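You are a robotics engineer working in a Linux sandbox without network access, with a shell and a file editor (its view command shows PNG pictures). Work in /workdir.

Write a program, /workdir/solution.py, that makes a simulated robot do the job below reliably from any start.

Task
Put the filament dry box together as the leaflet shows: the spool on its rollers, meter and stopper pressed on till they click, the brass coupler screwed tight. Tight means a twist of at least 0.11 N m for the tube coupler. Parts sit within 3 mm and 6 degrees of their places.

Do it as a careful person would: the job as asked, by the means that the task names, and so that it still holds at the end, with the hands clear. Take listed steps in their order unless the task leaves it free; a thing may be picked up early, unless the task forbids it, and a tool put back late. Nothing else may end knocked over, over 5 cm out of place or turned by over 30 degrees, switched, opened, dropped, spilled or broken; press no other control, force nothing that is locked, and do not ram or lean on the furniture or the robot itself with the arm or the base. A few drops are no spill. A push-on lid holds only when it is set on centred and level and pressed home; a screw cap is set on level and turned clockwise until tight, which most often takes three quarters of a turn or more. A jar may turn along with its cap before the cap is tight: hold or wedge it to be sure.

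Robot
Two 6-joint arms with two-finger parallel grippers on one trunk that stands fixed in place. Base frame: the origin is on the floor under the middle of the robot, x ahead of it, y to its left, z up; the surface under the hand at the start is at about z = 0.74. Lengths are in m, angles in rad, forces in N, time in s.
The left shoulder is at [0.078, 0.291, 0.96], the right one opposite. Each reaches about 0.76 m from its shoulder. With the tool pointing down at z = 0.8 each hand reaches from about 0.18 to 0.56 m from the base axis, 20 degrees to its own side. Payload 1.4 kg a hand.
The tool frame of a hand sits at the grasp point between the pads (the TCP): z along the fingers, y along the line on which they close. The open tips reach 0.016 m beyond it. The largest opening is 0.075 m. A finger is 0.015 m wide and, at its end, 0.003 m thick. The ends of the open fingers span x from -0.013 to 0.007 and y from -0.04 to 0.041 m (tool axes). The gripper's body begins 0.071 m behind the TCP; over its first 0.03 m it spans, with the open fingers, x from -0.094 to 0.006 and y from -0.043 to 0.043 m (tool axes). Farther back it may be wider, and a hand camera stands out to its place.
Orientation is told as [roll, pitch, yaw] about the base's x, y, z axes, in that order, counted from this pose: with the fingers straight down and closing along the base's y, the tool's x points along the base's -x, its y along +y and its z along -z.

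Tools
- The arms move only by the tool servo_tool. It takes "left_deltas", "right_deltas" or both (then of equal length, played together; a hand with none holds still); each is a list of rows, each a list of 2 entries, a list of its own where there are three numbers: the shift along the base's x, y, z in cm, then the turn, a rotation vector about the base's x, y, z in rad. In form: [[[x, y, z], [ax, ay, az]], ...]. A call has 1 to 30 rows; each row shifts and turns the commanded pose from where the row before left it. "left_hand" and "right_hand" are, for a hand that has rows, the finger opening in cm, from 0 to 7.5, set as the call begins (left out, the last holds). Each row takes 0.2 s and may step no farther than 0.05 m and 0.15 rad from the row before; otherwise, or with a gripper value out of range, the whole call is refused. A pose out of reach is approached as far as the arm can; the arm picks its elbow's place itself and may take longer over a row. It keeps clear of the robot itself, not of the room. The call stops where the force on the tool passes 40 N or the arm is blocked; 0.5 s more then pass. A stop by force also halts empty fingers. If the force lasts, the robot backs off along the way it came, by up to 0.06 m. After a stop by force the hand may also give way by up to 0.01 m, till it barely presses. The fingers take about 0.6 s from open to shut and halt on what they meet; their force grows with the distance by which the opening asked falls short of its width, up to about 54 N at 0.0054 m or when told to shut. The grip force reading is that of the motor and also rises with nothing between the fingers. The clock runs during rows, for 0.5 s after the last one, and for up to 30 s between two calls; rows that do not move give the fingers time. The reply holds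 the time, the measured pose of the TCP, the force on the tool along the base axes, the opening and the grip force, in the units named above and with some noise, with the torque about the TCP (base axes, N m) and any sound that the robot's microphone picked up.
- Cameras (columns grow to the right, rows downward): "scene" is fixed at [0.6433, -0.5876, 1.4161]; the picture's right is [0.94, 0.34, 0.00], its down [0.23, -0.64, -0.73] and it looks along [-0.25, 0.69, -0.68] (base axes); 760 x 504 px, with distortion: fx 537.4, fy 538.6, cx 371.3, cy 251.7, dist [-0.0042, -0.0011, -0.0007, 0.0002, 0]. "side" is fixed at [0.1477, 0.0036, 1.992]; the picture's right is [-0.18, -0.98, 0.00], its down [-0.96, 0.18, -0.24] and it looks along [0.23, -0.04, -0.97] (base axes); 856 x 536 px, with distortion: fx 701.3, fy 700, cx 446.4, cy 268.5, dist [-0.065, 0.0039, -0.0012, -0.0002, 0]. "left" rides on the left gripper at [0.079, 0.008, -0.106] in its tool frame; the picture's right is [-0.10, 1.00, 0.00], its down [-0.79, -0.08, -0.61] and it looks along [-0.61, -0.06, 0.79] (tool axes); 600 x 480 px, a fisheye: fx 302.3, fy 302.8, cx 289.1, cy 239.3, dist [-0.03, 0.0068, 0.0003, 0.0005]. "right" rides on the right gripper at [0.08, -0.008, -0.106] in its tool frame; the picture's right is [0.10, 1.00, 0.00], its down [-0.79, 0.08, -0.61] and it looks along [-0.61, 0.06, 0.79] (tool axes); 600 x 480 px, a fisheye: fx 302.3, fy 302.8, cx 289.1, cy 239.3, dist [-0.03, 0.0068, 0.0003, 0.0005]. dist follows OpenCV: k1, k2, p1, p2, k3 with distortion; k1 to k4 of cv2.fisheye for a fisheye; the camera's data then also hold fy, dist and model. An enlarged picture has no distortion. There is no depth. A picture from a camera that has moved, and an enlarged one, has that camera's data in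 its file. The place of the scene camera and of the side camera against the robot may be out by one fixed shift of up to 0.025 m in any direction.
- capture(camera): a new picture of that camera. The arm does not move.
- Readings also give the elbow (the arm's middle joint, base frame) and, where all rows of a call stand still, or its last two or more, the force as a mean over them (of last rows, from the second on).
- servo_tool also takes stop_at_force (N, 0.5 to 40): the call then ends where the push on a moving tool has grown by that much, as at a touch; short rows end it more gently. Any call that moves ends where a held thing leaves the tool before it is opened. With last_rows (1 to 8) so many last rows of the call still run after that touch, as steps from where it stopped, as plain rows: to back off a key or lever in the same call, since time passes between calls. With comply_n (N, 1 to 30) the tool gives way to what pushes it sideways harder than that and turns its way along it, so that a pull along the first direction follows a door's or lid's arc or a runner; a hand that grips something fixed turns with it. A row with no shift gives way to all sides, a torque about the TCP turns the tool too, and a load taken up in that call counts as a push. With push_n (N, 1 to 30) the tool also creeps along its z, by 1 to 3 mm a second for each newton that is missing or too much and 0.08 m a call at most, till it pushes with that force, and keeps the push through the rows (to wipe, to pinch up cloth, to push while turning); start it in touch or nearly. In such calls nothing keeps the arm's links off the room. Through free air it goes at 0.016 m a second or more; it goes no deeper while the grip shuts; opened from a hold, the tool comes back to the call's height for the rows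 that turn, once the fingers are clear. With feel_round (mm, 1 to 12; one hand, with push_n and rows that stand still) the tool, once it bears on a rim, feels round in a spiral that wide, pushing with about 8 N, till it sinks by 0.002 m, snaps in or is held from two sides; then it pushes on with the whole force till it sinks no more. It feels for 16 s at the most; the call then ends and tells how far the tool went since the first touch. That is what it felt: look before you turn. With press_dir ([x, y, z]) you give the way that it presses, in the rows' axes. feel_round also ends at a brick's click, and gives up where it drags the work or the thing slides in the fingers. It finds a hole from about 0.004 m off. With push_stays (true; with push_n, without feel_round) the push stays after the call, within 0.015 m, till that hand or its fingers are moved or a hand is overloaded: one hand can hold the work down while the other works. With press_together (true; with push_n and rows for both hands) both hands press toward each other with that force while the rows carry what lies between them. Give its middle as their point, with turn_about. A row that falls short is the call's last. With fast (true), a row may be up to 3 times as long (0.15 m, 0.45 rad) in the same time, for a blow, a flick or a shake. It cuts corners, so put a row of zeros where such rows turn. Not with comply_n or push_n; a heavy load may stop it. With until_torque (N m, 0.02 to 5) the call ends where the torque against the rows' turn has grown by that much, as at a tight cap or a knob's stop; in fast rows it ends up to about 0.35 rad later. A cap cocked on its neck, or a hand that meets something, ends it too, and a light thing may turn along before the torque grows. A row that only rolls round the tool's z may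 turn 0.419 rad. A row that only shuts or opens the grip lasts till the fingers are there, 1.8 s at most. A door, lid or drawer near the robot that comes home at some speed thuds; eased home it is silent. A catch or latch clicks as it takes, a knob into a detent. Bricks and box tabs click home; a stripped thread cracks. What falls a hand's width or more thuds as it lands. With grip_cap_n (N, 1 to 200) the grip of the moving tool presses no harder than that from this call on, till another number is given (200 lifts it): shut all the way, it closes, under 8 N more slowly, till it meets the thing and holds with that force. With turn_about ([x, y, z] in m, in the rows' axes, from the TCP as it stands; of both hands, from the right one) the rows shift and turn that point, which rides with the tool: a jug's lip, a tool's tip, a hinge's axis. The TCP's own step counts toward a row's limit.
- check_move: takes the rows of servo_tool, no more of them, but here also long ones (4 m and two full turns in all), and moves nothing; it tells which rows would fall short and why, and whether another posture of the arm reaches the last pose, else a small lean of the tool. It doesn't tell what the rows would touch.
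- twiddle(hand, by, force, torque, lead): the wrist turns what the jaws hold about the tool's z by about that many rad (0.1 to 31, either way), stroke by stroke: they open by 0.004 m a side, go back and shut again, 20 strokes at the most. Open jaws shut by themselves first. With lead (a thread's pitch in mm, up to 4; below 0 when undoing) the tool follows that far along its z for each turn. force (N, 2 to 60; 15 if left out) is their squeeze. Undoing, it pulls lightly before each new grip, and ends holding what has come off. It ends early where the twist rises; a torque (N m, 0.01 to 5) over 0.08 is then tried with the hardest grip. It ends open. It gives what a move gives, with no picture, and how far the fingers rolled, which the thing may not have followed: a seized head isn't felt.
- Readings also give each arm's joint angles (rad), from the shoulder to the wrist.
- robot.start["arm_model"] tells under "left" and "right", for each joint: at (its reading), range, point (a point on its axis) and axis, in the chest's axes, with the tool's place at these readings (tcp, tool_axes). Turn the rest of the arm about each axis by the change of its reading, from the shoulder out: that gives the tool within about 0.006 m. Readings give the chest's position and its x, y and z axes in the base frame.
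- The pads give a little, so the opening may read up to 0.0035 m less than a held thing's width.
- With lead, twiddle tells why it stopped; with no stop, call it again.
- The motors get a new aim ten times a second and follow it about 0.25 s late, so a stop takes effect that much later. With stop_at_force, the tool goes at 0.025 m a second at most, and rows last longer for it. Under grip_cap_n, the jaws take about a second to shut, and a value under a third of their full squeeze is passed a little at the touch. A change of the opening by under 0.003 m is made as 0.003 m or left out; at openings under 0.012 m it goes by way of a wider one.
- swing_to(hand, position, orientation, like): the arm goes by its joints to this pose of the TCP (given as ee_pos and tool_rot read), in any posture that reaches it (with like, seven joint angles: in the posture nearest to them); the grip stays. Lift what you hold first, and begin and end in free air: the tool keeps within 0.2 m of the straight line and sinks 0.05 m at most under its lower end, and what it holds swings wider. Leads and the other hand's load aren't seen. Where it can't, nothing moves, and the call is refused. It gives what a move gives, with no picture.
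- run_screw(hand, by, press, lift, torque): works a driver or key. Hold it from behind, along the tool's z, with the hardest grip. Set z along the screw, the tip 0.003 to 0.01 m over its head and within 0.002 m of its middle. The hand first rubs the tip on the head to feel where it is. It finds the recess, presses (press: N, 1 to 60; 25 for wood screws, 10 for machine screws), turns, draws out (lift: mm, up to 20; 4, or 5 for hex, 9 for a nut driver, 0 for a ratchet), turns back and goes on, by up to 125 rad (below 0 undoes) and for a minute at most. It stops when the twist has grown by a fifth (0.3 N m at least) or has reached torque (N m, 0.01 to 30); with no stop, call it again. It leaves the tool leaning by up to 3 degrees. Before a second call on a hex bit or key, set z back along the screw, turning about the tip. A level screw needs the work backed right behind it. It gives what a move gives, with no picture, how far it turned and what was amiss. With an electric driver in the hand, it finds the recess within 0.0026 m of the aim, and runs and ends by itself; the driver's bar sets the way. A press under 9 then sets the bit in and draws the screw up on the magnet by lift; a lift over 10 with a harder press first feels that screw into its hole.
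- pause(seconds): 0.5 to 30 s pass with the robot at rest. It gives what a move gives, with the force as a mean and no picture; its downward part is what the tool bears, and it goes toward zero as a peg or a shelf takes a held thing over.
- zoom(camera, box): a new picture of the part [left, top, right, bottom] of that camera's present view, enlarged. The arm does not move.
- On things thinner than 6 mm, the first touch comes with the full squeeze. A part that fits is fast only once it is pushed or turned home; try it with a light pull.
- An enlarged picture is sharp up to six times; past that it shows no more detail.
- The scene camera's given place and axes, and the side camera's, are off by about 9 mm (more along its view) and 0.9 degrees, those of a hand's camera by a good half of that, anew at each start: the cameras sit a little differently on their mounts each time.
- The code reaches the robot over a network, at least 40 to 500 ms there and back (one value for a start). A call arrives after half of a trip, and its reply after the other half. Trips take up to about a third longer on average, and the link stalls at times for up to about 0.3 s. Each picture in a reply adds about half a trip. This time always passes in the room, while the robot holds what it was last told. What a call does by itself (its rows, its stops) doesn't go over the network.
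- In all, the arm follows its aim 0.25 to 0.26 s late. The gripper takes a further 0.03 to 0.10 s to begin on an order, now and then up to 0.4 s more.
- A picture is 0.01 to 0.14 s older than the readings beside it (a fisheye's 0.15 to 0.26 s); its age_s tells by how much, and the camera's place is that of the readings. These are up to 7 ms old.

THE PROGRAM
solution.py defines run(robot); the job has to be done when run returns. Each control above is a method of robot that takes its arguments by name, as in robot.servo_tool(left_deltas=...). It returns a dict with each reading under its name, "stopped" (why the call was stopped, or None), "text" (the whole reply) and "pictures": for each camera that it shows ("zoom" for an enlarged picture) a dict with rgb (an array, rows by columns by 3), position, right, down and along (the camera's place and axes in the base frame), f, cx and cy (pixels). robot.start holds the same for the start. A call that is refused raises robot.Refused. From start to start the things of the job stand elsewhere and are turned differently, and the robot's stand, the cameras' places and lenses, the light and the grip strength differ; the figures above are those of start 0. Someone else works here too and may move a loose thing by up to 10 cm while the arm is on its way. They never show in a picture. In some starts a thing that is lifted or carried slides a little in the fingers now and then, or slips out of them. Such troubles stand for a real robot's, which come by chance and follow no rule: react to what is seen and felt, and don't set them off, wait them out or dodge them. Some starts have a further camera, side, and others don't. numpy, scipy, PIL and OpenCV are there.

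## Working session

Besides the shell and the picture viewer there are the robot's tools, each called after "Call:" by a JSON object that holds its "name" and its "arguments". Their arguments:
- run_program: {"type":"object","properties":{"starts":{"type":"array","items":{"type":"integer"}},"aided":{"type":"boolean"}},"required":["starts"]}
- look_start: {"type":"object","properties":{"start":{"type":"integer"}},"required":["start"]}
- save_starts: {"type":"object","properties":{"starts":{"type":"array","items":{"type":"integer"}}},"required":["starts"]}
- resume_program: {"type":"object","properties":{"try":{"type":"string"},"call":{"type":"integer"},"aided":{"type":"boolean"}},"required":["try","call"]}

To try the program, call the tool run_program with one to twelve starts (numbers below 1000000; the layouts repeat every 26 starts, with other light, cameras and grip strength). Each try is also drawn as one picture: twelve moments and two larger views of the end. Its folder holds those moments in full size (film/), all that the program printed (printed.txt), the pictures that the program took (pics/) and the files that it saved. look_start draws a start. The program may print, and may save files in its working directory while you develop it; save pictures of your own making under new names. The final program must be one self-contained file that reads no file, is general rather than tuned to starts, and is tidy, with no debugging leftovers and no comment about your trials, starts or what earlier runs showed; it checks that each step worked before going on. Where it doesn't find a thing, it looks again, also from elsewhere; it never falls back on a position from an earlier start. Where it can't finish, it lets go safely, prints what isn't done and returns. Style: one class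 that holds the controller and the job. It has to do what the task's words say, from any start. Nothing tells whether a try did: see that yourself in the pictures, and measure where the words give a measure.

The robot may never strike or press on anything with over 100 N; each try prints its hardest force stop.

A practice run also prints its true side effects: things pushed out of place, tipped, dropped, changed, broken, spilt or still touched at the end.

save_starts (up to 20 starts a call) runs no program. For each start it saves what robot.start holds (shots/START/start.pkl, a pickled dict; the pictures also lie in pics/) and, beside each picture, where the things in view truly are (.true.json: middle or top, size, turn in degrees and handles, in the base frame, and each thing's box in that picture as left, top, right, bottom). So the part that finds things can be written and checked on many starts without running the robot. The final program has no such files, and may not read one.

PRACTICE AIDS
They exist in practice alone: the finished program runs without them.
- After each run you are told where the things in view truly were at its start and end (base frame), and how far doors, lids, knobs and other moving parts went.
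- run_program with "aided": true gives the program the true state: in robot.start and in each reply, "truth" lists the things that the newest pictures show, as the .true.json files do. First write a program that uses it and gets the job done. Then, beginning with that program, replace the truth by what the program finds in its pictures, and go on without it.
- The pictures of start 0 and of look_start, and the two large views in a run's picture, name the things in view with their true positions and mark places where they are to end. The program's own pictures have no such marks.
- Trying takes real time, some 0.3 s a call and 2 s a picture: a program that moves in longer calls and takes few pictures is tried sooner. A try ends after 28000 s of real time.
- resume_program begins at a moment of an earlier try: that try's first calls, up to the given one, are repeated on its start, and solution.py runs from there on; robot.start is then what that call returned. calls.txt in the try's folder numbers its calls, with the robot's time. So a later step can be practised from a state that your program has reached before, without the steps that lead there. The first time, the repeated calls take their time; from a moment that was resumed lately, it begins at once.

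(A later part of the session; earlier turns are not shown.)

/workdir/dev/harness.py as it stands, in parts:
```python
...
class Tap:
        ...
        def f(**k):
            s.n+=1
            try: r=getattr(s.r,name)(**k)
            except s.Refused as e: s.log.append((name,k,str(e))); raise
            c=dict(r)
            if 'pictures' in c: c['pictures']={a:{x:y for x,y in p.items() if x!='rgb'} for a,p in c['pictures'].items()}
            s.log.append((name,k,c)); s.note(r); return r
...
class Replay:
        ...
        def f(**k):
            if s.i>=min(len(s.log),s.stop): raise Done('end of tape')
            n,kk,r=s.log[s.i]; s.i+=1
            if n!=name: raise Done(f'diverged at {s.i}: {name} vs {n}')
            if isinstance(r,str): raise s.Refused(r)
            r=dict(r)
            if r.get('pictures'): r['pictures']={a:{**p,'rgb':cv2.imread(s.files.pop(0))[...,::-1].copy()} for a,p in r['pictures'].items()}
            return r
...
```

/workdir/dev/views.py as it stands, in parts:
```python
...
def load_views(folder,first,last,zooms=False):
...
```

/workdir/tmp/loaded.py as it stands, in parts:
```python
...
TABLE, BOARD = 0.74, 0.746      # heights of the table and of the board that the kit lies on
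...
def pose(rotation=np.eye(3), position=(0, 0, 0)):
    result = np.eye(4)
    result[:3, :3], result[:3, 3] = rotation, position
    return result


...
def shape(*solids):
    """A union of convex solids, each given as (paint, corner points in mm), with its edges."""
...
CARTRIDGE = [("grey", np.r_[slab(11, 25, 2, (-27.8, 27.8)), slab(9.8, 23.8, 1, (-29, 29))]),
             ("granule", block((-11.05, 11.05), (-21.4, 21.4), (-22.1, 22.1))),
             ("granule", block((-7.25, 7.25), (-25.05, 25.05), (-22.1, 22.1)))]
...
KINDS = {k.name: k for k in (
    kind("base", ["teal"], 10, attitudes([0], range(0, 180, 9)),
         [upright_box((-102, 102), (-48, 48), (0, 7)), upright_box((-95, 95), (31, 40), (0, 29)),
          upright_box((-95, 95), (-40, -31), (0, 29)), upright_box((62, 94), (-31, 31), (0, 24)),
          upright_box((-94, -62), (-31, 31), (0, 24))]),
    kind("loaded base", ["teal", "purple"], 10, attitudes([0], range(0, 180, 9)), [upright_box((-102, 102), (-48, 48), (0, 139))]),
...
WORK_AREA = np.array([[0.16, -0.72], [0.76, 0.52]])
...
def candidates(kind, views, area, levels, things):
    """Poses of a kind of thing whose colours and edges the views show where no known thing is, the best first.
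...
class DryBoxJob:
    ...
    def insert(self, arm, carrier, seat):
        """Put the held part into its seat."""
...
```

```bash
cd /workdir; cat > tmp/gl2.py <<'EOF'
import sys,time; sys.path.insert(0,'/workdir/dev')
from views import *
import devjob
np.set_printoptions(precision=3,suppress=True)
job,V=load_views('runs/051_start167',189,400)
K=KINDS['cartridge']
thing=job.things['cartridge 1']
known=[t for t in job.things.values() if t is not thing]
G=candidates.__globals__
G['PAINTS']['glossy']=((0.04,0.6),(-0.8,-0.06),(-1.9,9)); G['PAINT_NAMES'].append('glossy'); G['PAINT_RANGES']=np.array(list(G['PAINTS'].values()),np.float32)
for win in ('glossy','any'):
  sh=shape(*[(win if p=='granule' else p,pts) for p,pts in CARTRIDGE])
  for paints in (["lit grey"],):
    k=Record(**{**vars(K),'paints':paints,'name':'c'+''.join(paints)+win,'shape':sh}); KINDS[k.name]=k
    for views,rad in ((V[:4],.14),(V[:8],.24),(V[:18],1),(V[18:22],.14),(V[18:26],.24),(V[18:36],1)):
        area=np.clip([np.array([.43,.05])-rad,np.array([.43,.05])+rad],*WORK_AREA)
        t=time.time()
        F=candidates(k,views,area,np.arange(TABLE+.003,BOARD,.01),known)
        print(win,paints,len(views),f'{time.time()-t:.1f}s',[(f.pose[:3,3].round(3).tolist(),round(float(f.support),2),round(float(f.score),2)) for f in F[:4]])
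EOF
python3 tmp/gl2.py; cat tmp/finds.py; grep -v '^ ' runs/051_start167/log.txt | tail -40 | cut -c1-220
```

```text
glossy ['lit grey'] 4 3.2s [([0.424, 0.013, 0.755], 0.34, 0.48), ([0.523, -0.028, 0.767], 0.12, 0.3), ([0.524, 0.053, 0.763], 0.14, 0.3), ([0.404, -0.008, 0.762], 0.15, 0.28)]
glossy ['lit grey'] 8 3.6s [([0.425, 0.014, 0.754], 0.28, 0.45), ([0.362, -0.143, 0.766], 0.09, 0.38), ([0.359, -0.144, 0.771], 0.12, 0.36), ([0.351, -0.158, 0.763], 0.12, 0.35)]
glossy ['lit grey'] 18 4.9s [([0.424, 0.012, 0.757], 0.3, 0.47), ([0.358, -0.145, 0.769], 0.13, 0.36), ([0.363, -0.14, 0.772], 0.07, 0.34), ([0.354, -0.154, 0.766], 0.08, 0.31)]
glossy ['lit grey'] 4 2.2s [([0.427, 0.013, 0.752], 0.31, 0.5), ([0.523, -0.016, 0.774], 0.16, 0.34), ([0.526, -0.02, 0.772], 0.16, 0.3), ([0.516, 0.057, 0.765], 0.13, 0.3)]
glossy ['lit grey'] 8 3.6s [([0.423, 0.012, 0.759], 0.29, 0.49), ([0.363, -0.134, 0.767], 0.12, 0.39), ([0.364, -0.134, 0.771], 0.1, 0.39), ([0.348, -0.155, 0.766], 0.15, 0.37)]
glossy ['lit grey'] 18 6.8s [([0.427, 0.012, 0.754], 0.32, 0.48), ([0.333, 0.47, 0.764], 0.2, 0.38), ([0.362, -0.136, 0.764], 0.11, 0.38), ([0.359, -0.135, 0.768], 0.11, 0.36)]
any ['lit grey'] 4 2.9s [([0.424, 0.013, 0.756], 0.34, 0.48), ([0.525, 0.036, 0.755], 0.16, 0.36), ([0.525, -0.026, 0.763], 0.16, 0.34), ([0.525, 0.052, 0.761], 0.18, 0.34)]
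any ['lit grey'] 8 4.1s [([0.425, 0.014, 0.754], 0.28, 0.45), ([0.363, -0.144, 0.766], 0.12, 0.41), ([0.352, -0.158, 0.765], 0.12, 0.35), ([0.36, -0.145, 0.768], 0.11, 0.35)]
any ['lit grey'] 18 5.1s [([0.424, 0.012, 0.756], 0.3, 0.47), ([0.358, -0.145, 0.769], 0.12, 0.35), ([0.363, -0.139, 0.774], 0.08, 0.34), ([0.354, -0.154, 0.766], 0.08, 0.31)]
any ['lit grey'] 4 2.4s [([0.427, 0.013, 0.752], 0.3, 0.49), ([0.524, -0.023, 0.773], 0.21, 0.39), ([0.519, 0.043, 0.773], 0.14, 0.33), ([0.525, -0.018, 0.773], 0.18, 0.32)]
any ['lit grey'] 8 3.5s [([0.423, 0.012, 0.759], 0.3, 0.5), ([0.364, -0.135, 0.772], 0.12, 0.41), ([0.363, -0.134, 0.767], 0.13, 0.4), ([0.348, -0.155, 0.764], 0.17, 0.39)]
any ['lit grey'] 18 6.7s [([0.427, 0.012, 0.754], 0.32, 0.49), ([0.335, 0.472, 0.762], 0.25, 0.44), ([0.362, -0.136, 0.765], 0.11, 0.39), ([0.359, -0.135, 0.767], 0.1, 0.36)]
import re,glob,ast,numpy as np
rows=[]
for f in sorted(glob.glob('runs/*/log.txt')):
    L=open(f,errors='ignore').read().split('\n'); cur=None
    for l in L:
        m=re.search(r'\] FIND (\w+)',l)
        if m: cur=m.group(1); c=[]; continue
        if cur and l.startswith('    cand '):
            m=re.match(r'\s+cand (.+?) (\d+) levels \S+ (\[.*\])',l)
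            if m: c.append((m.group(1),int(m.group(2)),ast.literal_eval(m.group(3))))
        m=re.search(r'found \[\s*([-\d.]+)\s+([-\d.]+)\s+([-\d.]+)\s*\] z-axis \[.*?\] (\[.*\])',l)
        if m and cur:
            p=np.array([float(m.group(i)) for i in(1,2,3)]); T=ast.literal_eval(m.group(4))
            err=min([np.linalg.norm(p-np.array(t[0])*1000) for t in T] or [-1])
            own=[x for x in c if cur in x[0] and x[2]]
            if own:
                ok=[y for y in own[-1][2] if y[1]>55 or y[0]>26]
                if ok: rows.append((cur,own[-1][0],ok[0][0],2*(ok[0][1]-ok[0][0]),own[-1][1],round(err),f.split('/')[1]))
            cur=None
for r in sorted(rows): print(*r)
[171 369s]   settle [-1.5  0.5 -1.8] -> [-0.2  0.4  0.4 -0.9 -5.4 -8.9] 2 steps
[174 373s]   hold open 49.7 sup 0.46 seen 0.55 moved [-0.3 -0.1 -1.7 -4.3  4.4 -0.1]
[176 381s]   hold open 49.7 sup 0.45 seen 0.55 moved [-0.   0.1  0.  -1.7  0.3  0.4]
[179 389s]   lower: off [ 1.2 -0.2 -0.4] F [ 2.9 -1.8  6.5] 2 steps
[183 394s]   refit cartridge 1 sup 0.52 seen 0.64 moved [ 0.7  0.3  0.6 17.7 -8.8 -3.6]
[183 394s] TAKE cartridge 1 right cost 3.93 width 50 tilt 50 to board
[186 414s]   MOVED cartridge to [436.   9. 757.] from [[335.0, -5.0, 775.0], [390.0, -62.0, 757.0]]
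[188 415s]   refit cartridge 1 sup 0.06 seen 0.62 moved [ -1.1   0.8   2.9  50.8 -39.2  -8.5]
Trying again: the cartridge 1 is not where it was.
[188 415s] FIND cartridge 1 [379.2 -57.4 758. ]
Trying again: the cartridge 1 was not found.
[229 580s] FIND cartridge 1 [379.2 -57.4 758. ]
Trying again: the cartridge 1 was not found.
[270 785s] FIND cartridge 1 [379.2 -57.4 758. ]
[289 893s]   found [ 314.2 -281.4  878.2] z-axis [-0.2, 0.03, 0.98] [([0.335, -0.005, 0.775], 0), ([0.436, 0.009, 0.757], 90)]
[289 893s] TAKE cartridge 1 right cost 0.57 width 22 tilt 22 to base
[293 930s]   refit cartridge 1 sup 0.13 seen 0.55 moved [ 13.1  -3.1  -0.4  31.5  22.2 -26. ]
Trying again: the cartridge 1 is not where it was.
[293 930s] FIND cartridge 1 [ 314.2 -281.4  878.2]
Trying again: the cartridge 1 was not found.
[336 1100s] FIND cartridge 1 [ 314.2 -281.4  878.2]
Trying again: the cartridge 1 was not found.
[379 1306s] FIND cartridge 1 [ 314.2 -281.4  878.2]
Trying again: the cartridge 1 was not found.
[422 1502s] FIND cartridge 1 [ 314.2 -281.4  878.2]
Trying again: the cartridge 1 was not found.
[465 1704s] FIND cartridge 1 [ 314.2 -281.4  878.2]
Trying again: the cartridge 1 was not found.
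[509 1906s] FIND cartridge 1 [ 314.2 -281.4  878.2]
Trying again: the cartridge 1 was not found.
[553 2111s] FIND cartridge 1 [ 314.2 -281.4  878.2]
Trying again: the cartridge 1 was not found.
[597 2321s] FIND cartridge 1 [ 314.2 -281.4  878.2]
Trying again: the cartridge 1 was not found.
[640 2526s] FIND cartridge 1 [ 314.2 -281.4  878.2]
Trying again: the cartridge 1 was not found.
Giving up: the cartridge 1 could not be fitted.
Not done: cartridge 1, cartridge 2, spool, hood, stopper, meter, coupler.
[685 2774s] checkpoint end
CPU 1270.31672325 RSS 300
```

```bash
cd /workdir; cat dev/edit.py; cat dev/build.sh; grep -n "def is_bound" -A4 src/*.py; grep -v '^ ' runs/051_start170/log.txt | cut -c1-200 | sed -n 1,400p | grep -n -i -B25 -A25 "met some" | head -120
```

```text
def sub(p,*pairs):
    p='/workdir/src/'+p if '/' not in p else p
    s=open(p).read()
    for a,b in pairs:
        assert s.count(a)==1,(p,a,s.count(a)); s=s.replace(a,b)
    open(p,'w').write(s)
def replace_def(p,name,text):
    """replace a function/method (with decorators) by new text"""
    import re
    p='/workdir/src/'+p if '/' not in p else p
    L=open(p).read().split('\n'); i=[k for k,l in enumerate(L) if re.match(r'\s*def '+name+r'\(',l)]; assert len(i)==1,(name,i); i=i[0]
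    ind=len(L[i])-len(L[i].lstrip()); j=i+1
    while j<len(L) and (not L[j].strip() or len(L[j])-len(L[j].lstrip())>ind): j+=1
    while not L[j-1].strip(): j-=1
    while L[i-1].strip().startswith('@'): i-=1
    new=text.strip('\n').split('\n') if text.strip() else []
    if not new and i>0 and not L[i-1].strip(): i-=1
    open(p,'w').write('\n'.join(L[:i]+new+L[j:]))
#!/bin/sh
# build the self-contained program
cat /workdir/src/[a-j]*.py > /workdir/tmp/final.py && python3 -c "
import ast;s=open('/workdir/tmp/final.py').read();ast.parse(s);print(len(s.split('\n')),'lines, widest',max(map(len,s.split('\n'))))"
src/g_control.py:50:def is_bound(thing):
src/g_control.py-51-    """Whether a part can't have shifted on its carrier."""
src/g_control.py-52-    return bool(thing.fast or thing.turned > 0.3)
src/g_control.py-53-
src/g_control.py-54-
111-[199 394s]   refit base sup 0.63 seen 0.11 moved [ 0.1 -0.2 -0.  -0.1 -0.3  1.6]
112-[201 399s]   settle [ 0.1 -0.9 -0.6] -> [ -0.6  -0.3  -0.5 -23.   -6.3  -3.2] 2 steps
113-[202 399s]   hold open 21.6 sup 0.39 seen 0.48 moved [ 0.  -0.  -0.1  0.6 -1.4 -0.2]
114-[203 399s]   refit base sup 0.62 seen 0.12 moved [ 0.4 -0.3 -0.1 -0.1  0.3  2.4]
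115-[206 405s]   settle [-0.1 -0.9 -0.7] -> [ -0.3   0.5   0.3 -26.4  -7.9 -13.2] 3 steps
116-[207 405s]   hold open 21.6 sup 0.39 seen 0.48 moved [ 0.   0.  -0.  -0.   0.4 -0.4]
117-[208 405s]   refit base sup 0.63 seen 0.11 moved [-0.3 -0.7 -0.2  0.3 -0.1  5.1]
118-[208 405s]   settle [-0.5 -0.7  0.1] -> [ -0.5  -0.7   0.1 -26.4  -8.   -8.5] 0 steps
119-[209 409s]   dip: off [ 0.8 -0.8 15.9] rim 16.5
120-[212 414s]   lower: off [-0.1  0.2  9.2] F [ 0.6 -1.6  9.3] 3 steps
121-[213 414s]   hold open 21.6 sup 0.37 seen 0.45 moved [ -0.4   0.1  -0.1  -2.7 -14.2  -1.2]
122-[214 414s]   refit base sup 0.63 seen 0.12 moved [ 0.1 -1.  -1.  -0.4 -0.3 -1.5]
123-[214 414s]   entered False [0.9 7.2] 0.6deg [([138.0, -75.3, 29.5], 149.0, 0), ([79.4, 1.1, 38.5], 180.0, 3)]
124-[216 418s]   hold open 21.6 sup 0.39 seen 0.48 moved [ 0.3 -0.   0.1  0.8  5.7  0.6]
125-[217 418s]   refit base sup 0.58 seen 0.11 moved [ 0.4  0.9  2.  -1.7 -0.1 -1.2]
126-[222 427s]   settle [ 1.6 -3.8 -2.3] -> [ -0.1   0.3  -4.7  -8.4  -4.7 -19.2] 5 steps
127-[223 427s]   hold open 21.6 sup 0.38 seen 0.48 moved [ 0.9 -0.1  1.3 -3.1 38.2  4.5]
128-[224 427s]   refit base sup 0.62 seen 0.12 moved [-0.9  0.1 -1.9  2.3  0.3 -2.2]
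129-[229 436s]   settle [-0.7 -1.8 -5.3] -> [  0.   -4.6  -2.5 -69.6 -31.9  -4.7] 5 steps
130-[230 436s]   hold open 21.6 sup 0.29 seen 0.48 moved [ 1.1 -0.2 -1.   4.3 -5.2  5.9]
131-[231 436s]   refit base sup 0.61 seen 0.11 moved [-0.3 -1.3 -0.9 -0.9 -0.1  1.3]
132-[236 445s]   settle [ 0.8 -7.6 -4.5] -> [  2.1  -7.7  -1.7 -55.  -69.7 -27.5] 5 steps
133-[237 445s]   hold open 21.6 sup 0.26 seen 0.45 moved [  0.5   0.    0.3  -0.  -20.8  -9.1]
134-[238 445s]   refit base sup 0.59 seen 0.10 moved [ 0.2 -1.6 -0.  -0.6 -0.2  4.5]
135-[240 450s]   MOVED base to [438. -26. 760.] from [[417.0, 8.0, 760.0]]
136:Trying again: the left hand met something.
137-[241 451s]   entered False [32.1 14.3] 4.0deg [([155.8, -112.0, 29.5], 149.0, 0), ([78.2, -0.8, 46.5], 180.0, 18)]
138-[243 453s]   hold open 21.6 sup 0.25 seen 0.48 moved [  0.2   0.1   0.5   1.  -35.1   8.8]
139-[246 465s]   hold open 21.6 sup 0.25 seen 0.45 moved [ -2.1   0.2   0.8   2.8 -47.8  -8.5]
140-[249 472s]   lower: off [-1.2 -1.8  6.2] F [1.1 1.6 8.5] 2 steps
141-[253 477s]   refit cartridge 1 sup 0.36 seen 0.56 moved [  6.7   3.1  -0.9 -69.   42.9   7. ]
142-[253 477s] TAKE cartridge 1 right cost 0.01 width 22 tilt 6 to base
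143-[258 500s]   refit cartridge 1 sup 0.36 seen 0.56 moved [  0.3   3.2  -5.2  79.7 -37.5   3.7]
144-[259 503s]   settle [ 0.7  1.7 -1.2] -> [ 0.7  1.7 -1.2  6.9 -0.7 -2.4] 0 steps
145-[261 505s]   refit cartridge 1 sup 0.42 seen 0.52 moved [  0.3   0.   -0.    5.4  -3.8 -14.5]
146-[266 513s]   settle [ 1.  -1.3  0.7] -> [-0.5  0.3  0.4 -5.3  1.6  2.9] 5 steps
147-[269 518s]   hold open 21.6 sup 0.45 seen 0.42 moved [-1.   0.1 -0.5  5.1 -4.4 -5.2]
148-[271 523s]   hold open 21.6 sup 0.52 seen 0.43 moved [ 0.   0.1 -0.   0.1  0.5 -2.5]
149-[272 523s]   refit base sup 0.01 seen 0.10 moved [ 0.  -0.1 -0.   0.5 -1.3  0.2]
150-[274 526s]   hold open 21.6 sup 0.45 seen 0.40 moved [-0.1 -0.1  0.1  0.4  0.2  4. ]
151-[275 526s]   refit base sup 0.01 seen 0.11 moved [ 0.1  0.  -0.   0.6 -1.2 -0. ]
152-[280 536s]   settle [ 5.   4.6 -3.7] -> [ 2.5  2.7 -2.7 10.8  8.5 -2.4] 5 steps
153-[281 536s]   hold open 21.6 sup 0.45 seen 0.40 moved [ 0.  -0.  -0.  -0.7  0.6  1. ]
154-[282 536s]   refit base sup 0.01 seen 0.11 moved [ 0.1  0.2  0.   0.5 -1.3 -0.2]
155-[287 546s]   settle [ 2.5  2.8 -2.7] -> [-0.6 -0.7 -1.3 12.7 29.8  9.2] 5 steps
156-[288 546s]   hold open 21.6 sup 0.47 seen 0.46 moved [  0.9   0.3  -0.9 -10.1  48.5  -6.5]
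157-[289 546s]   refit base sup 0.01 seen 0.11 moved [-0.1 -0.4 -0.1  0.6 -1.3 -0.1]
158-[294 556s]   settle [-0.1  2.1 -2.1] -> [ -0.5  -2.   -1.5 -38.   37.  -10.5] 5 steps
159-[295 556s]   hold open 21.6 sup 0.50 seen 0.49 moved [  2.3   0.1  -2.6  -2.5 146.4  -3.9]
160-[296 556s]   refit base sup 0.02 seen 0.11 moved [-0.  -0.1 -0.   0.5 -1.3 -0. ]
161-[301 566s]   settle [-0.3  6.  -3.6] -> [-0.2  3.4 -3.  28.4  3.2  4.1] 5 steps
```

```bash
cd /workdir; cat src/g_control.py
```

```text
# ---------------------------------------------------------------- the robot and its job

OPEN = 0.075
STRIDE = np.array([0.07, 0.07, 0.08, 0.1, 0.1, 0.13])      # joint travel in one row
PADDING = 0.015                                            # clearance kept on the way
STANDOFF = 0.045                                           # from here the fingers come straight in on a part
LIFT = 0.03                                                # a part is raised this far before it is carried off
SPARE = 0.02                                               # the fingers open this much wider than a part
STROKE = 22                                                # steps of ten degrees in a full stroke of the wrist
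ATTEMPTS = 14                                              # for each part
HARD_TO_TURN = 2.5                                         # cost of screwing that is worth turning the hood round for
DETOUR = 2.0                                               # cost of putting a part down on its way
OFF_LEVEL = 0.005                                          # how far a level thing may seem to lean
ASTRAY = (0.019, 0.09)                                     # a hand that stays so far from its aim has met something
OFF_GRIP = 0.005                                           # fingers that stay so far from their place on a part aren't shut
ASKEW = 8 * DEG                                            # a part that is put aside this much off its stand rights itself
FAR_SWIVELS = (0.35, -0.35, 0.7, -0.7, 1.05, -1.05)        # a part that isn't found in the fingers is looked for at these angles
HOVER = 0.003                                              # a part is last lined up this far over the rim of its seat
HANDY = list(itertools.product([0.36], (-0.15, 0, 0.15)))                      # near these places parts are put aside
ALL_OVER = list(itertools.product((0.28, 0.42), np.arange(-0.4, 0.3, 0.1)))    # and near these if that is of no use


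class Trouble(Exception):
    """A step that can't be done as things stand."""


class Bump(Trouble):
    """A touch where none was expected."""


class NoWay(Trouble):
    """A place that an arm can't get to."""


class Limit(Bump, NoWay):
    """A move that the robot has cut short by itself."""


def new_thing(name, frame):
    """carrier: the thing in whose seat it sits; fast: whether it is snapped or screwed home; turned: how far, so far."""
    return Record(name=name, kind=KINDS[name.split()[0]], pose=frame, carrier=None, fast=False, turned=0.0)


def is_home(thing):
    return thing.carrier is not None and (thing.fast or thing.kind.name not in FASTENED)


def is_bound(thing):
    """Whether a part can't have shifted on its carrier."""
    return bool(thing.fast or thing.turned > 0.3)


def is_level(thing):
    return thing.name == "base" or thing.name == "hood" and thing.carrier is not None and thing.pose[2, 2] > np.cos(3 * DEG)


def unseat(thing):
    thing.carrier, thing.fast, thing.turned = None, False, 0.0


def top_of(thing):
    return carry(thing.pose, Z * thing.kind.shape.high[2])


def cheapest(plans):
    return min(plans, key=lambda plan: plan.cost, default=Record(cost=np.inf))


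def rides_on(thing, carrier):
    return thing.carrier is not None and (thing.carrier is carrier or rides_on(thing.carrier, carrier))


class DryBoxJob:
    def __init__(self, robot):
        self.robot = robot
        self.random = np.random.default_rng(0)
        self.heard = ""
        self.arms = [self.new_arm(name, side) for name, side in (("left", 1), ("right", -1))]
        self.things, self.lost, self.board = {}, [], None
        self.unseen = UNSEEN
        self.sightings, self.views = [], []
        self.read(robot.start)

    # ------------------------------------------------------------ moving

    def new_arm(self, name, side):
        start = self.robot.start
        points, picture = start["arm_model"][name]["point"], start["pictures"][name]
        foot = shift(np.add(start["chest position"], [*points[0][:2], points[1][2]]))
        tool = self.reported_tool(start, name)
        mount = inverse(tool) @ lens_pose(picture)
        return Record(name=name, side=side, foot=foot, errors=np.zeros(len(ERROR_SPREAD)), held=None,
                      command=solve_joints(inverse(foot) @ tool), aim=inverse(foot) @ tool, play=FRICTION_LAG.copy(),
                      sense=np.zeros(6), load=0.0, engaged=False, adrift=False, mishaps=[],
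                      lens={key: picture[key] for key in ("f", "fy", "cx", "cy", "dist", "model")},
                      size=np.array(picture["rgb"].shape[1::-1]), reported_mount=mount, mount=mount, tones=[])

    @staticmethod
    def reported_tool(reply, name):
        rotation = Rotation.from_euler("xyz", reply[name + "_tool_rot"]).as_matrix() @ np.diag([-1, 1, -1])
        return pose(rotation, reply[name + "_ee_pos"])

    def read(self, reply):
        self.reply = reply
        self.heard += reply.get("text", "")
        for arm in self.arms:
            arm.reading = solve_joints(inverse(arm.foot) @ self.reported_tool(reply, arm.name))
            arm.joints = arm.reading - BACKLASH * np.tanh((arm.command - arm.reading) / 0.003)
            if arm.held is not None:
                self.shift_to(arm.held, true_tool(arm) @ arm.grasp)
            arm.opening = reply[arm.name + "_opening"]
            arm.force = np.array(reply.get(arm.name + "_mean force", reply[arm.name + "_ft_force"]))
            arm.torque = np.array(reply[arm.name + "_wrist_torque"])

    def send(self, arm, commands, **options):
        """Play joint commands as rows of the servo. It reads them to a tenth of a millimetre, so the rest is carried on."""
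        rows, aim = [], arm.aim
        for command, tool in zip(commands, link_frames(np.array(commands))[-1]):
            step = between(aim, tool)
            parts = int(max(length(step[:3]) / 0.048, length(step[3:]) / 0.145)) + 1
            step = np.round(step / parts, 4)
            for _ in range(parts):
                aim = nudged(aim, step)
                rows.append(([list(step[:3] * 100), list(step[3:])], (command, aim)))
        for k in range(0, len(rows), 30):
            try:
                reply = self.robot.servo_tool(**{arm.name + "_deltas": [row for row, _ in rows[k:k + 30]]}, **options)
            except self.robot.Refused as refusal:
                raise NoWay(f"a move of the {arm.name} arm was refused ({refusal})") from refusal
            arm.command, arm.aim = rows[k:k + 30][-1][1]
            self.read(reply)
            stopped = reply["stopped"] or ("out of reach" if "out of reach" in reply["text"] else "")
            if stopped:
                for each in self.arms:
                    each.adrift = True
                self.regain(arm)
            if arm.held is not None and arm.opening < arm.width - 4 * MM:
                thing, arm.held, arm.load = arm.held, None, 0.0
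                raise self.missing(thing, "slipped out of the fingers")
            if stopped:
                arm.engaged = True
                raise (Bump if reply["stopped"] else Limit)(f"the {arm.name} arm was stopped ({stopped})")

    def missing(self, thing, how="is not where it was"):
        """Note that a thing has to be looked for, after what it is bound to; returns the trouble to raise."""
        self.lost += [thing.carrier] * is_bound(thing) + [thing]
        return Trouble(f"the {thing.name} {how}")

    def regain(self, arm):
        """After a stop the servo's aim is unknown: set it anew to where the arm stands."""
        arm.command, arm.aim, arm.sense, arm.adrift = arm.reading, link_frames(arm.reading)[-1], np.zeros(6), False
        with contextlib.suppress(self.robot.Refused):
            self.read(self.robot.swing_to(hand=arm.name, position=self.reply[arm.name + "_ee_pos"],
                                          orientation=self.reply[arm.name + "_tool_rot"],
                                          like=self.reply[arm.name + "_joint angles"]))

    @staticmethod
    def give(arm, joints, point, force):
        """How far the joints' aim has to lead them for the tool to exert a force at a point of its frame."""
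        return tool_slopes(arm, joints, carry(true_tool(arm, joints), point))[:3].T @ force / STIFFNESS

    def slack(self, arm, joints):
        """The lead of the joints' aim at which they bear the load and their friction is idle."""
        if arm.held is None:
            return np.zeros(6)
        return self.give(arm, joints, carry(arm.grasp, arm.held.kind.shape.centre), Z * arm.load)

    def drive(self, arm, path, fine=False, free=True, **options):
        """Take the links along a path of joint angles, leading each joint by its friction lag.

        On a fine move a joint that keeps its direction keeps its lag. In free air the lag that is left at the end
        refines what is known of the friction.
        """
        path = np.array(path)
        moving = np.abs(path - arm.joints).max(0) > (1e-4 if fine else 0.002)
        commands, before, lag, earlier = [arm.command], arm.joints, arm.command - arm.joints, arm.sense
        for joints in path:
            arm.sense = np.where(moving & (np.abs(joints - before) > 1e-5), np.sign(joints - before), arm.sense)
            lead = np.where(fine & (arm.sense == earlier), lag, self.slack(arm, joints) + friction_lag(arm, joints))
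            commands.append(np.where(moving, joints + lead, commands[-1]))
            before = joints
        self.send(arm, commands[1:] + commands[-1:] * 2, **options)
        astray, strain = (length(between(true_tool(arm), true_tool(arm, aim)).reshape(2, 3)) / ASTRAY
                          for aim in (before, arm.command - self.slack(arm, before)))
        if free and astray.max() > 1 and strain.max() > 0.7:
            self.regain(arm)
            arm.engaged = True
            raise Bump(f"the {arm.name} hand met something")
        if free and not fine:
            arm.play = arm.play + 0.2 * np.clip(before - arm.joints, -0.01, 0.01) * moving * arm.sense

    def glide(self, arm, goal, pace=0.012, **options):
        """Take the tool to a pose along a straight line, by so many metres a row."""
        start = true_tool(arm)
        step = between(start, goal)
        count = int(max(length(step[:3]), length(step[3:]) * 0.2) / pace) + 1
        path = joints_for(arm, np.array([nudged(start, step * k / count) for k in range(count + 1)]))
        if joint_room(path[1:]).min() < np.clip(joint_room(path[0]), -0.02, 0.005):
            raise NoWay(f"the {arm.name} arm doesn't reach there")
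        self.drive(arm, path[1:] - path[0] + arm.joints, **options)

    def settle(self, arm, goal, point=PAD, within=(0.7 * MM, 2 * MM, 0.03), tries=6, fall=Z):
        """Bring a point of the tool to its place at a goal, within a level, a vertical and an angular tolerance.

        The level error is what would be left at the goal's height, going there along fall. Every joint that moves
        adds scatter, the more if it turns back, so only those move that are worth it. Returns whether any did.
        """
        weigh = np.eye(6)
        weigh[:2, 2] = -fall[:2] / fall[2]
        weigh /= np.repeat(within, [2, 1, 3])[:, None]
        for done in range(tries):
            tool = true_tool(arm)
            error = weigh @ np.r_[carry(goal, point) - carry(tool, point), between(tool, goal)[3:]]
            slopes = weigh @ tool_slopes(arm, arm.joints, carry(tool, point))
            options = []
            for chosen in itertools.product((0, 1), repeat=6):
                used = slopes * chosen
                step = np.linalg.solve(used.T @ used + np.eye(6) * 400, used.T @ error)
                scatter = np.where(step * arm.sense > 0, 0.0012, 0.0028) * length(used.T)
                options.append((length(np.r_[error - used @ step, scatter]), step))
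            step = min(options, key=lambda option: option[0])[1]
            if length(error) < 1 or not step.any():
                return done > 0
            self.drive(arm, [arm.joints + step], fine=True)
        return True

    def relax(self, arm):
        """Take the strain out of an arm that touches something."""
        arm.sense = np.zeros(6)
        self.send(arm, [arm.joints + self.slack(arm, arm.joints)] * 2)

    def grip(self, arm, opening, **options):
        self.send(arm, [arm.command], **{arm.name + "_hand": min(opening, OPEN) * 100}, **options)

    def obstacles(self, *excepted):
        """The room that the furniture, the board and the things take up, but for some and for what the hands carry."""
        solids = FURNITURE + (placed(self.board.kind.solids, self.board.pose) if self.board else [])
        held = [arm.held for arm in self.arms if arm.held is not None]
        for thing in self.things.values():
            if all(thing is not other for other in [*excepted, *held]) and not any(rides_on(thing, other) for other in held):
                solids = solids + placed(thing.kind.solids, thing.pose)
        return solids

    def balls_of(self, arm, opening=None):
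        """The hand and what it holds, as balls in the tool frame."""
        balls = hand_balls(arm.opening if opening is None else opening)
        if arm.held is None:
            return balls
        load = arm.held.kind.balls
        return np.r_[balls, np.c_[carry(arm.grasp, load[:, :3]), load[:, 3]]]

    def route(self, arm, goal, balls):
        """Joint waypoints of a short clear way to a goal; a part is carried low and level.

        The arm may start or end where a lost thing was or may be, but that excuses nothing near the known things.
        """
        def clear(origins, targets):
            path = origins[:, None] + (targets - origins)[:, None] * np.linspace(0, 1, 15)[1:, None]
            gone = [np.abs(path - end).max(-1) for end in (start, goal)]
            free = np.ones(len(path), bool)
            for group, gaps in zip(groups, ends):
                needed = np.minimum(padding, np.minimum(gaps[0] + 0.06 * gone[0], gaps[1] + 0.06 * gone[1]) - MM)
                free &= (arm_clearance(arm, path.reshape(-1, 6), balls, group).reshape(needed.shape) >= needed).all(1)
            return free

        def passable(way):
            marks = np.concatenate([way[:1]] + [strides(a, b, 0.5) for a, b in zip(way, way[1:])])
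            return clear(marks[:-1], marks[1:]).all()

        def cost(way):
            rows = (np.abs(np.diff(way, axis=0)) / STRIDE).max(1).sum() + len(way)
            if arm.held is None:
                return rows
            tools = true_tool(arm, np.r_[way, np.add(way[1:], way[:-1]) / 2])
            tilt = length(tools[:, None, 2, :3] - tools[[0, len(way) - 1], 2, :3]).min(1).max()
            return rows + 100 * tools[:, 2, 3].max() + 400 * arm.held.kind.size * tilt

        if joint_room(goal) < 0:
            raise NoWay(f"the {arm.name} arm doesn't reach there")
        start, solids = arm.joints, self.obstacles() + self.unseen
        groups = list(filter(None, [self.obstacles(*self.lost), self.unseen, *(placed(each.kind.solids, each.pose) for each in self.lost)]))
        ends = [arm_clearance(arm, np.array([start, goal]), balls, group) for group in groups]
        for padding in (PADDING, PADDING, 0.7 * PADDING, 0.7 * PADDING):
            if passable([start, goal]):
                return [goal]
            first, last = (self.raised_from(arm, end, balls, solids, clear) for end in (start, goal))
            ways = sorted([[start, a, goal] for a in (*first, *last)] + [[start, a, b, goal] for a in first for b in last], key=cost)
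            for way in ways[:40] + ways[40::len(ways) // 120 + 1]:
                if passable(way):
                    return way[1:]
        raise NoWay(f"no clear way for the {arm.name} arm")

    def raised_from(self, arm, end, balls, solids, clear):
        """Postures above a posture that can be reached from it in one clear move."""
        tool = true_tool(arm, end)
        heights = self.random.uniform(0.01, max(0.05, 1.12 - tool[2, 3]), 300)
        steps = self.random.normal(size=(300, 6)) * heights[:, None] * [0.35, 0.35, 0, 1, 1, 1] + heights[:, None] * np.r_[Z, 0, 0, 0]
        steps[::2, 3:5] *= 0.2
        joints = joints_for(arm, np.array([nudged(tool, step) for step in steps]))
        joints = joints[joint_room(joints) > 0.06][:80]
        joints = joints[arm_clearance(arm, joints, balls, solids) > PADDING][:30]
        return joints[clear(np.tile(end, (len(joints), 1)), joints)] if len(joints) else joints

    def travel(self, arm, goal, opening=None):
        """Go to a posture by a clear way, easing in and out of each leg."""
        if arm.adrift:
            self.regain(arm)
        way = [arm.joints] + self.route(arm, goal, self.balls_of(arm, max(arm.opening, opening or 0)))
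        path = []
        for start, end in zip(way, way[1:]):
            count = int(1.3 * (np.abs(end - start) / STRIDE).max()) + 2
            shares = np.arange(1, count + 1) / count
            path += list(start + (end - start) * (shares - 0.6 * np.sin(2 * np.pi * shares) / (2 * np.pi))[:, None])
        self.drive(arm, path, **({} if opening is None else {arm.name + "_hand": opening * 100}))

    def park(self, arm):
        tool = standing([0.25, 0.5 * arm.side, 0.985], arm.side * 45 * DEG) @ spin(Y * np.pi)
        goal = joints_for(arm, tool)
        if np.abs(goal - arm.joints).max() > 0.15:
            self.travel(arm, goal)

    def nearest_first(self, frame):
        return sorted(self.arms, key=lambda arm: -arm.side * frame[1, 3])

    def choose(self, arm):
        """Make room for one arm to work."""
        self.park(self.arms[arm is self.arms[0]])

    # ------------------------------------------------------------ looking

    def picture(self, arm, box=None):
        """A view from a hand's camera, whole or enlarged."""
        reply = self.robot.capture(camera=arm.name) if box is None else self.robot.zoom(camera=arm.name, box=box)
        picture = reply["pictures"][arm.name if box is None else "zoom"]
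        tone = wood_tone(picture["rgb"]) if box is None or not arm.tones else None
        if tone is not None and self.board is None:
            arm.tones.append(tone)
        lens = arm.lens if box is None else {key: picture[key] for key in ("f", "cx", "cy")}
        return self.posed(Record(rgb=picture["rgb"], lens=lens, arm=arm, joints=arm.joints, opening=arm.opening))

    @staticmethod
    def posed(view):
        """The view with its camera's pose and colour balance as they are known by now."""
        tool = true_tool(view.arm, view.joints)
        view.pose, view.blurs, view.open = tool @ view.arm.mount, {}, None
        view.blockers = [(fingers_shape(round(view.opening, 3)), tool), (PALM, tool), (STAND, np.eye(4))]
        view.tone = np.median(view.arm.tones or [np.full(3, 5.1)], 0).astype(np.float32)
        return view

    def look_at(self, arm, point, radius):
        """An enlarged view of the ball around a point."""
        local = carry(inverse(true_tool(arm) @ arm.mount), point)
        half = np.clip(arm.lens["f"] * np.arcsin(min(1, radius / length(local))), 50, 200)
        middle = np.clip(project(arm.lens, local), half, arm.size - half)
        return self.picture(arm, [int(value) for value in np.r_[middle - half, middle + half]])

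    def sight_fingers(self, arm, views):
        """Find how the camera really sits on the hand from pictures of the open fingers; returns how well they show it."""
        for view in views:
            view.pose, view.blockers = arm.reported_mount, [(PALM, np.eye(4))]
        starts = block((-6, 0, 6), (-6, 0, 6), (-12, 0, 12)) * MM @ arm.reported_mount[:3, :3].T
        found = max((fit(fingers_shape(OPEN), shift(start), views, [0.006] * 6, (8, 5, 3, 2, 1, 0.7), 300, np.eye(4))
                     for start in starts), key=lambda each: each.support)
        found = fit(fingers_shape(OPEN), found.pose, views, [0.006] * 6, (2, 1, 0.7), prior=np.eye(4))
        arm.mount = inverse(found.pose) @ arm.reported_mount
        return found.support
```

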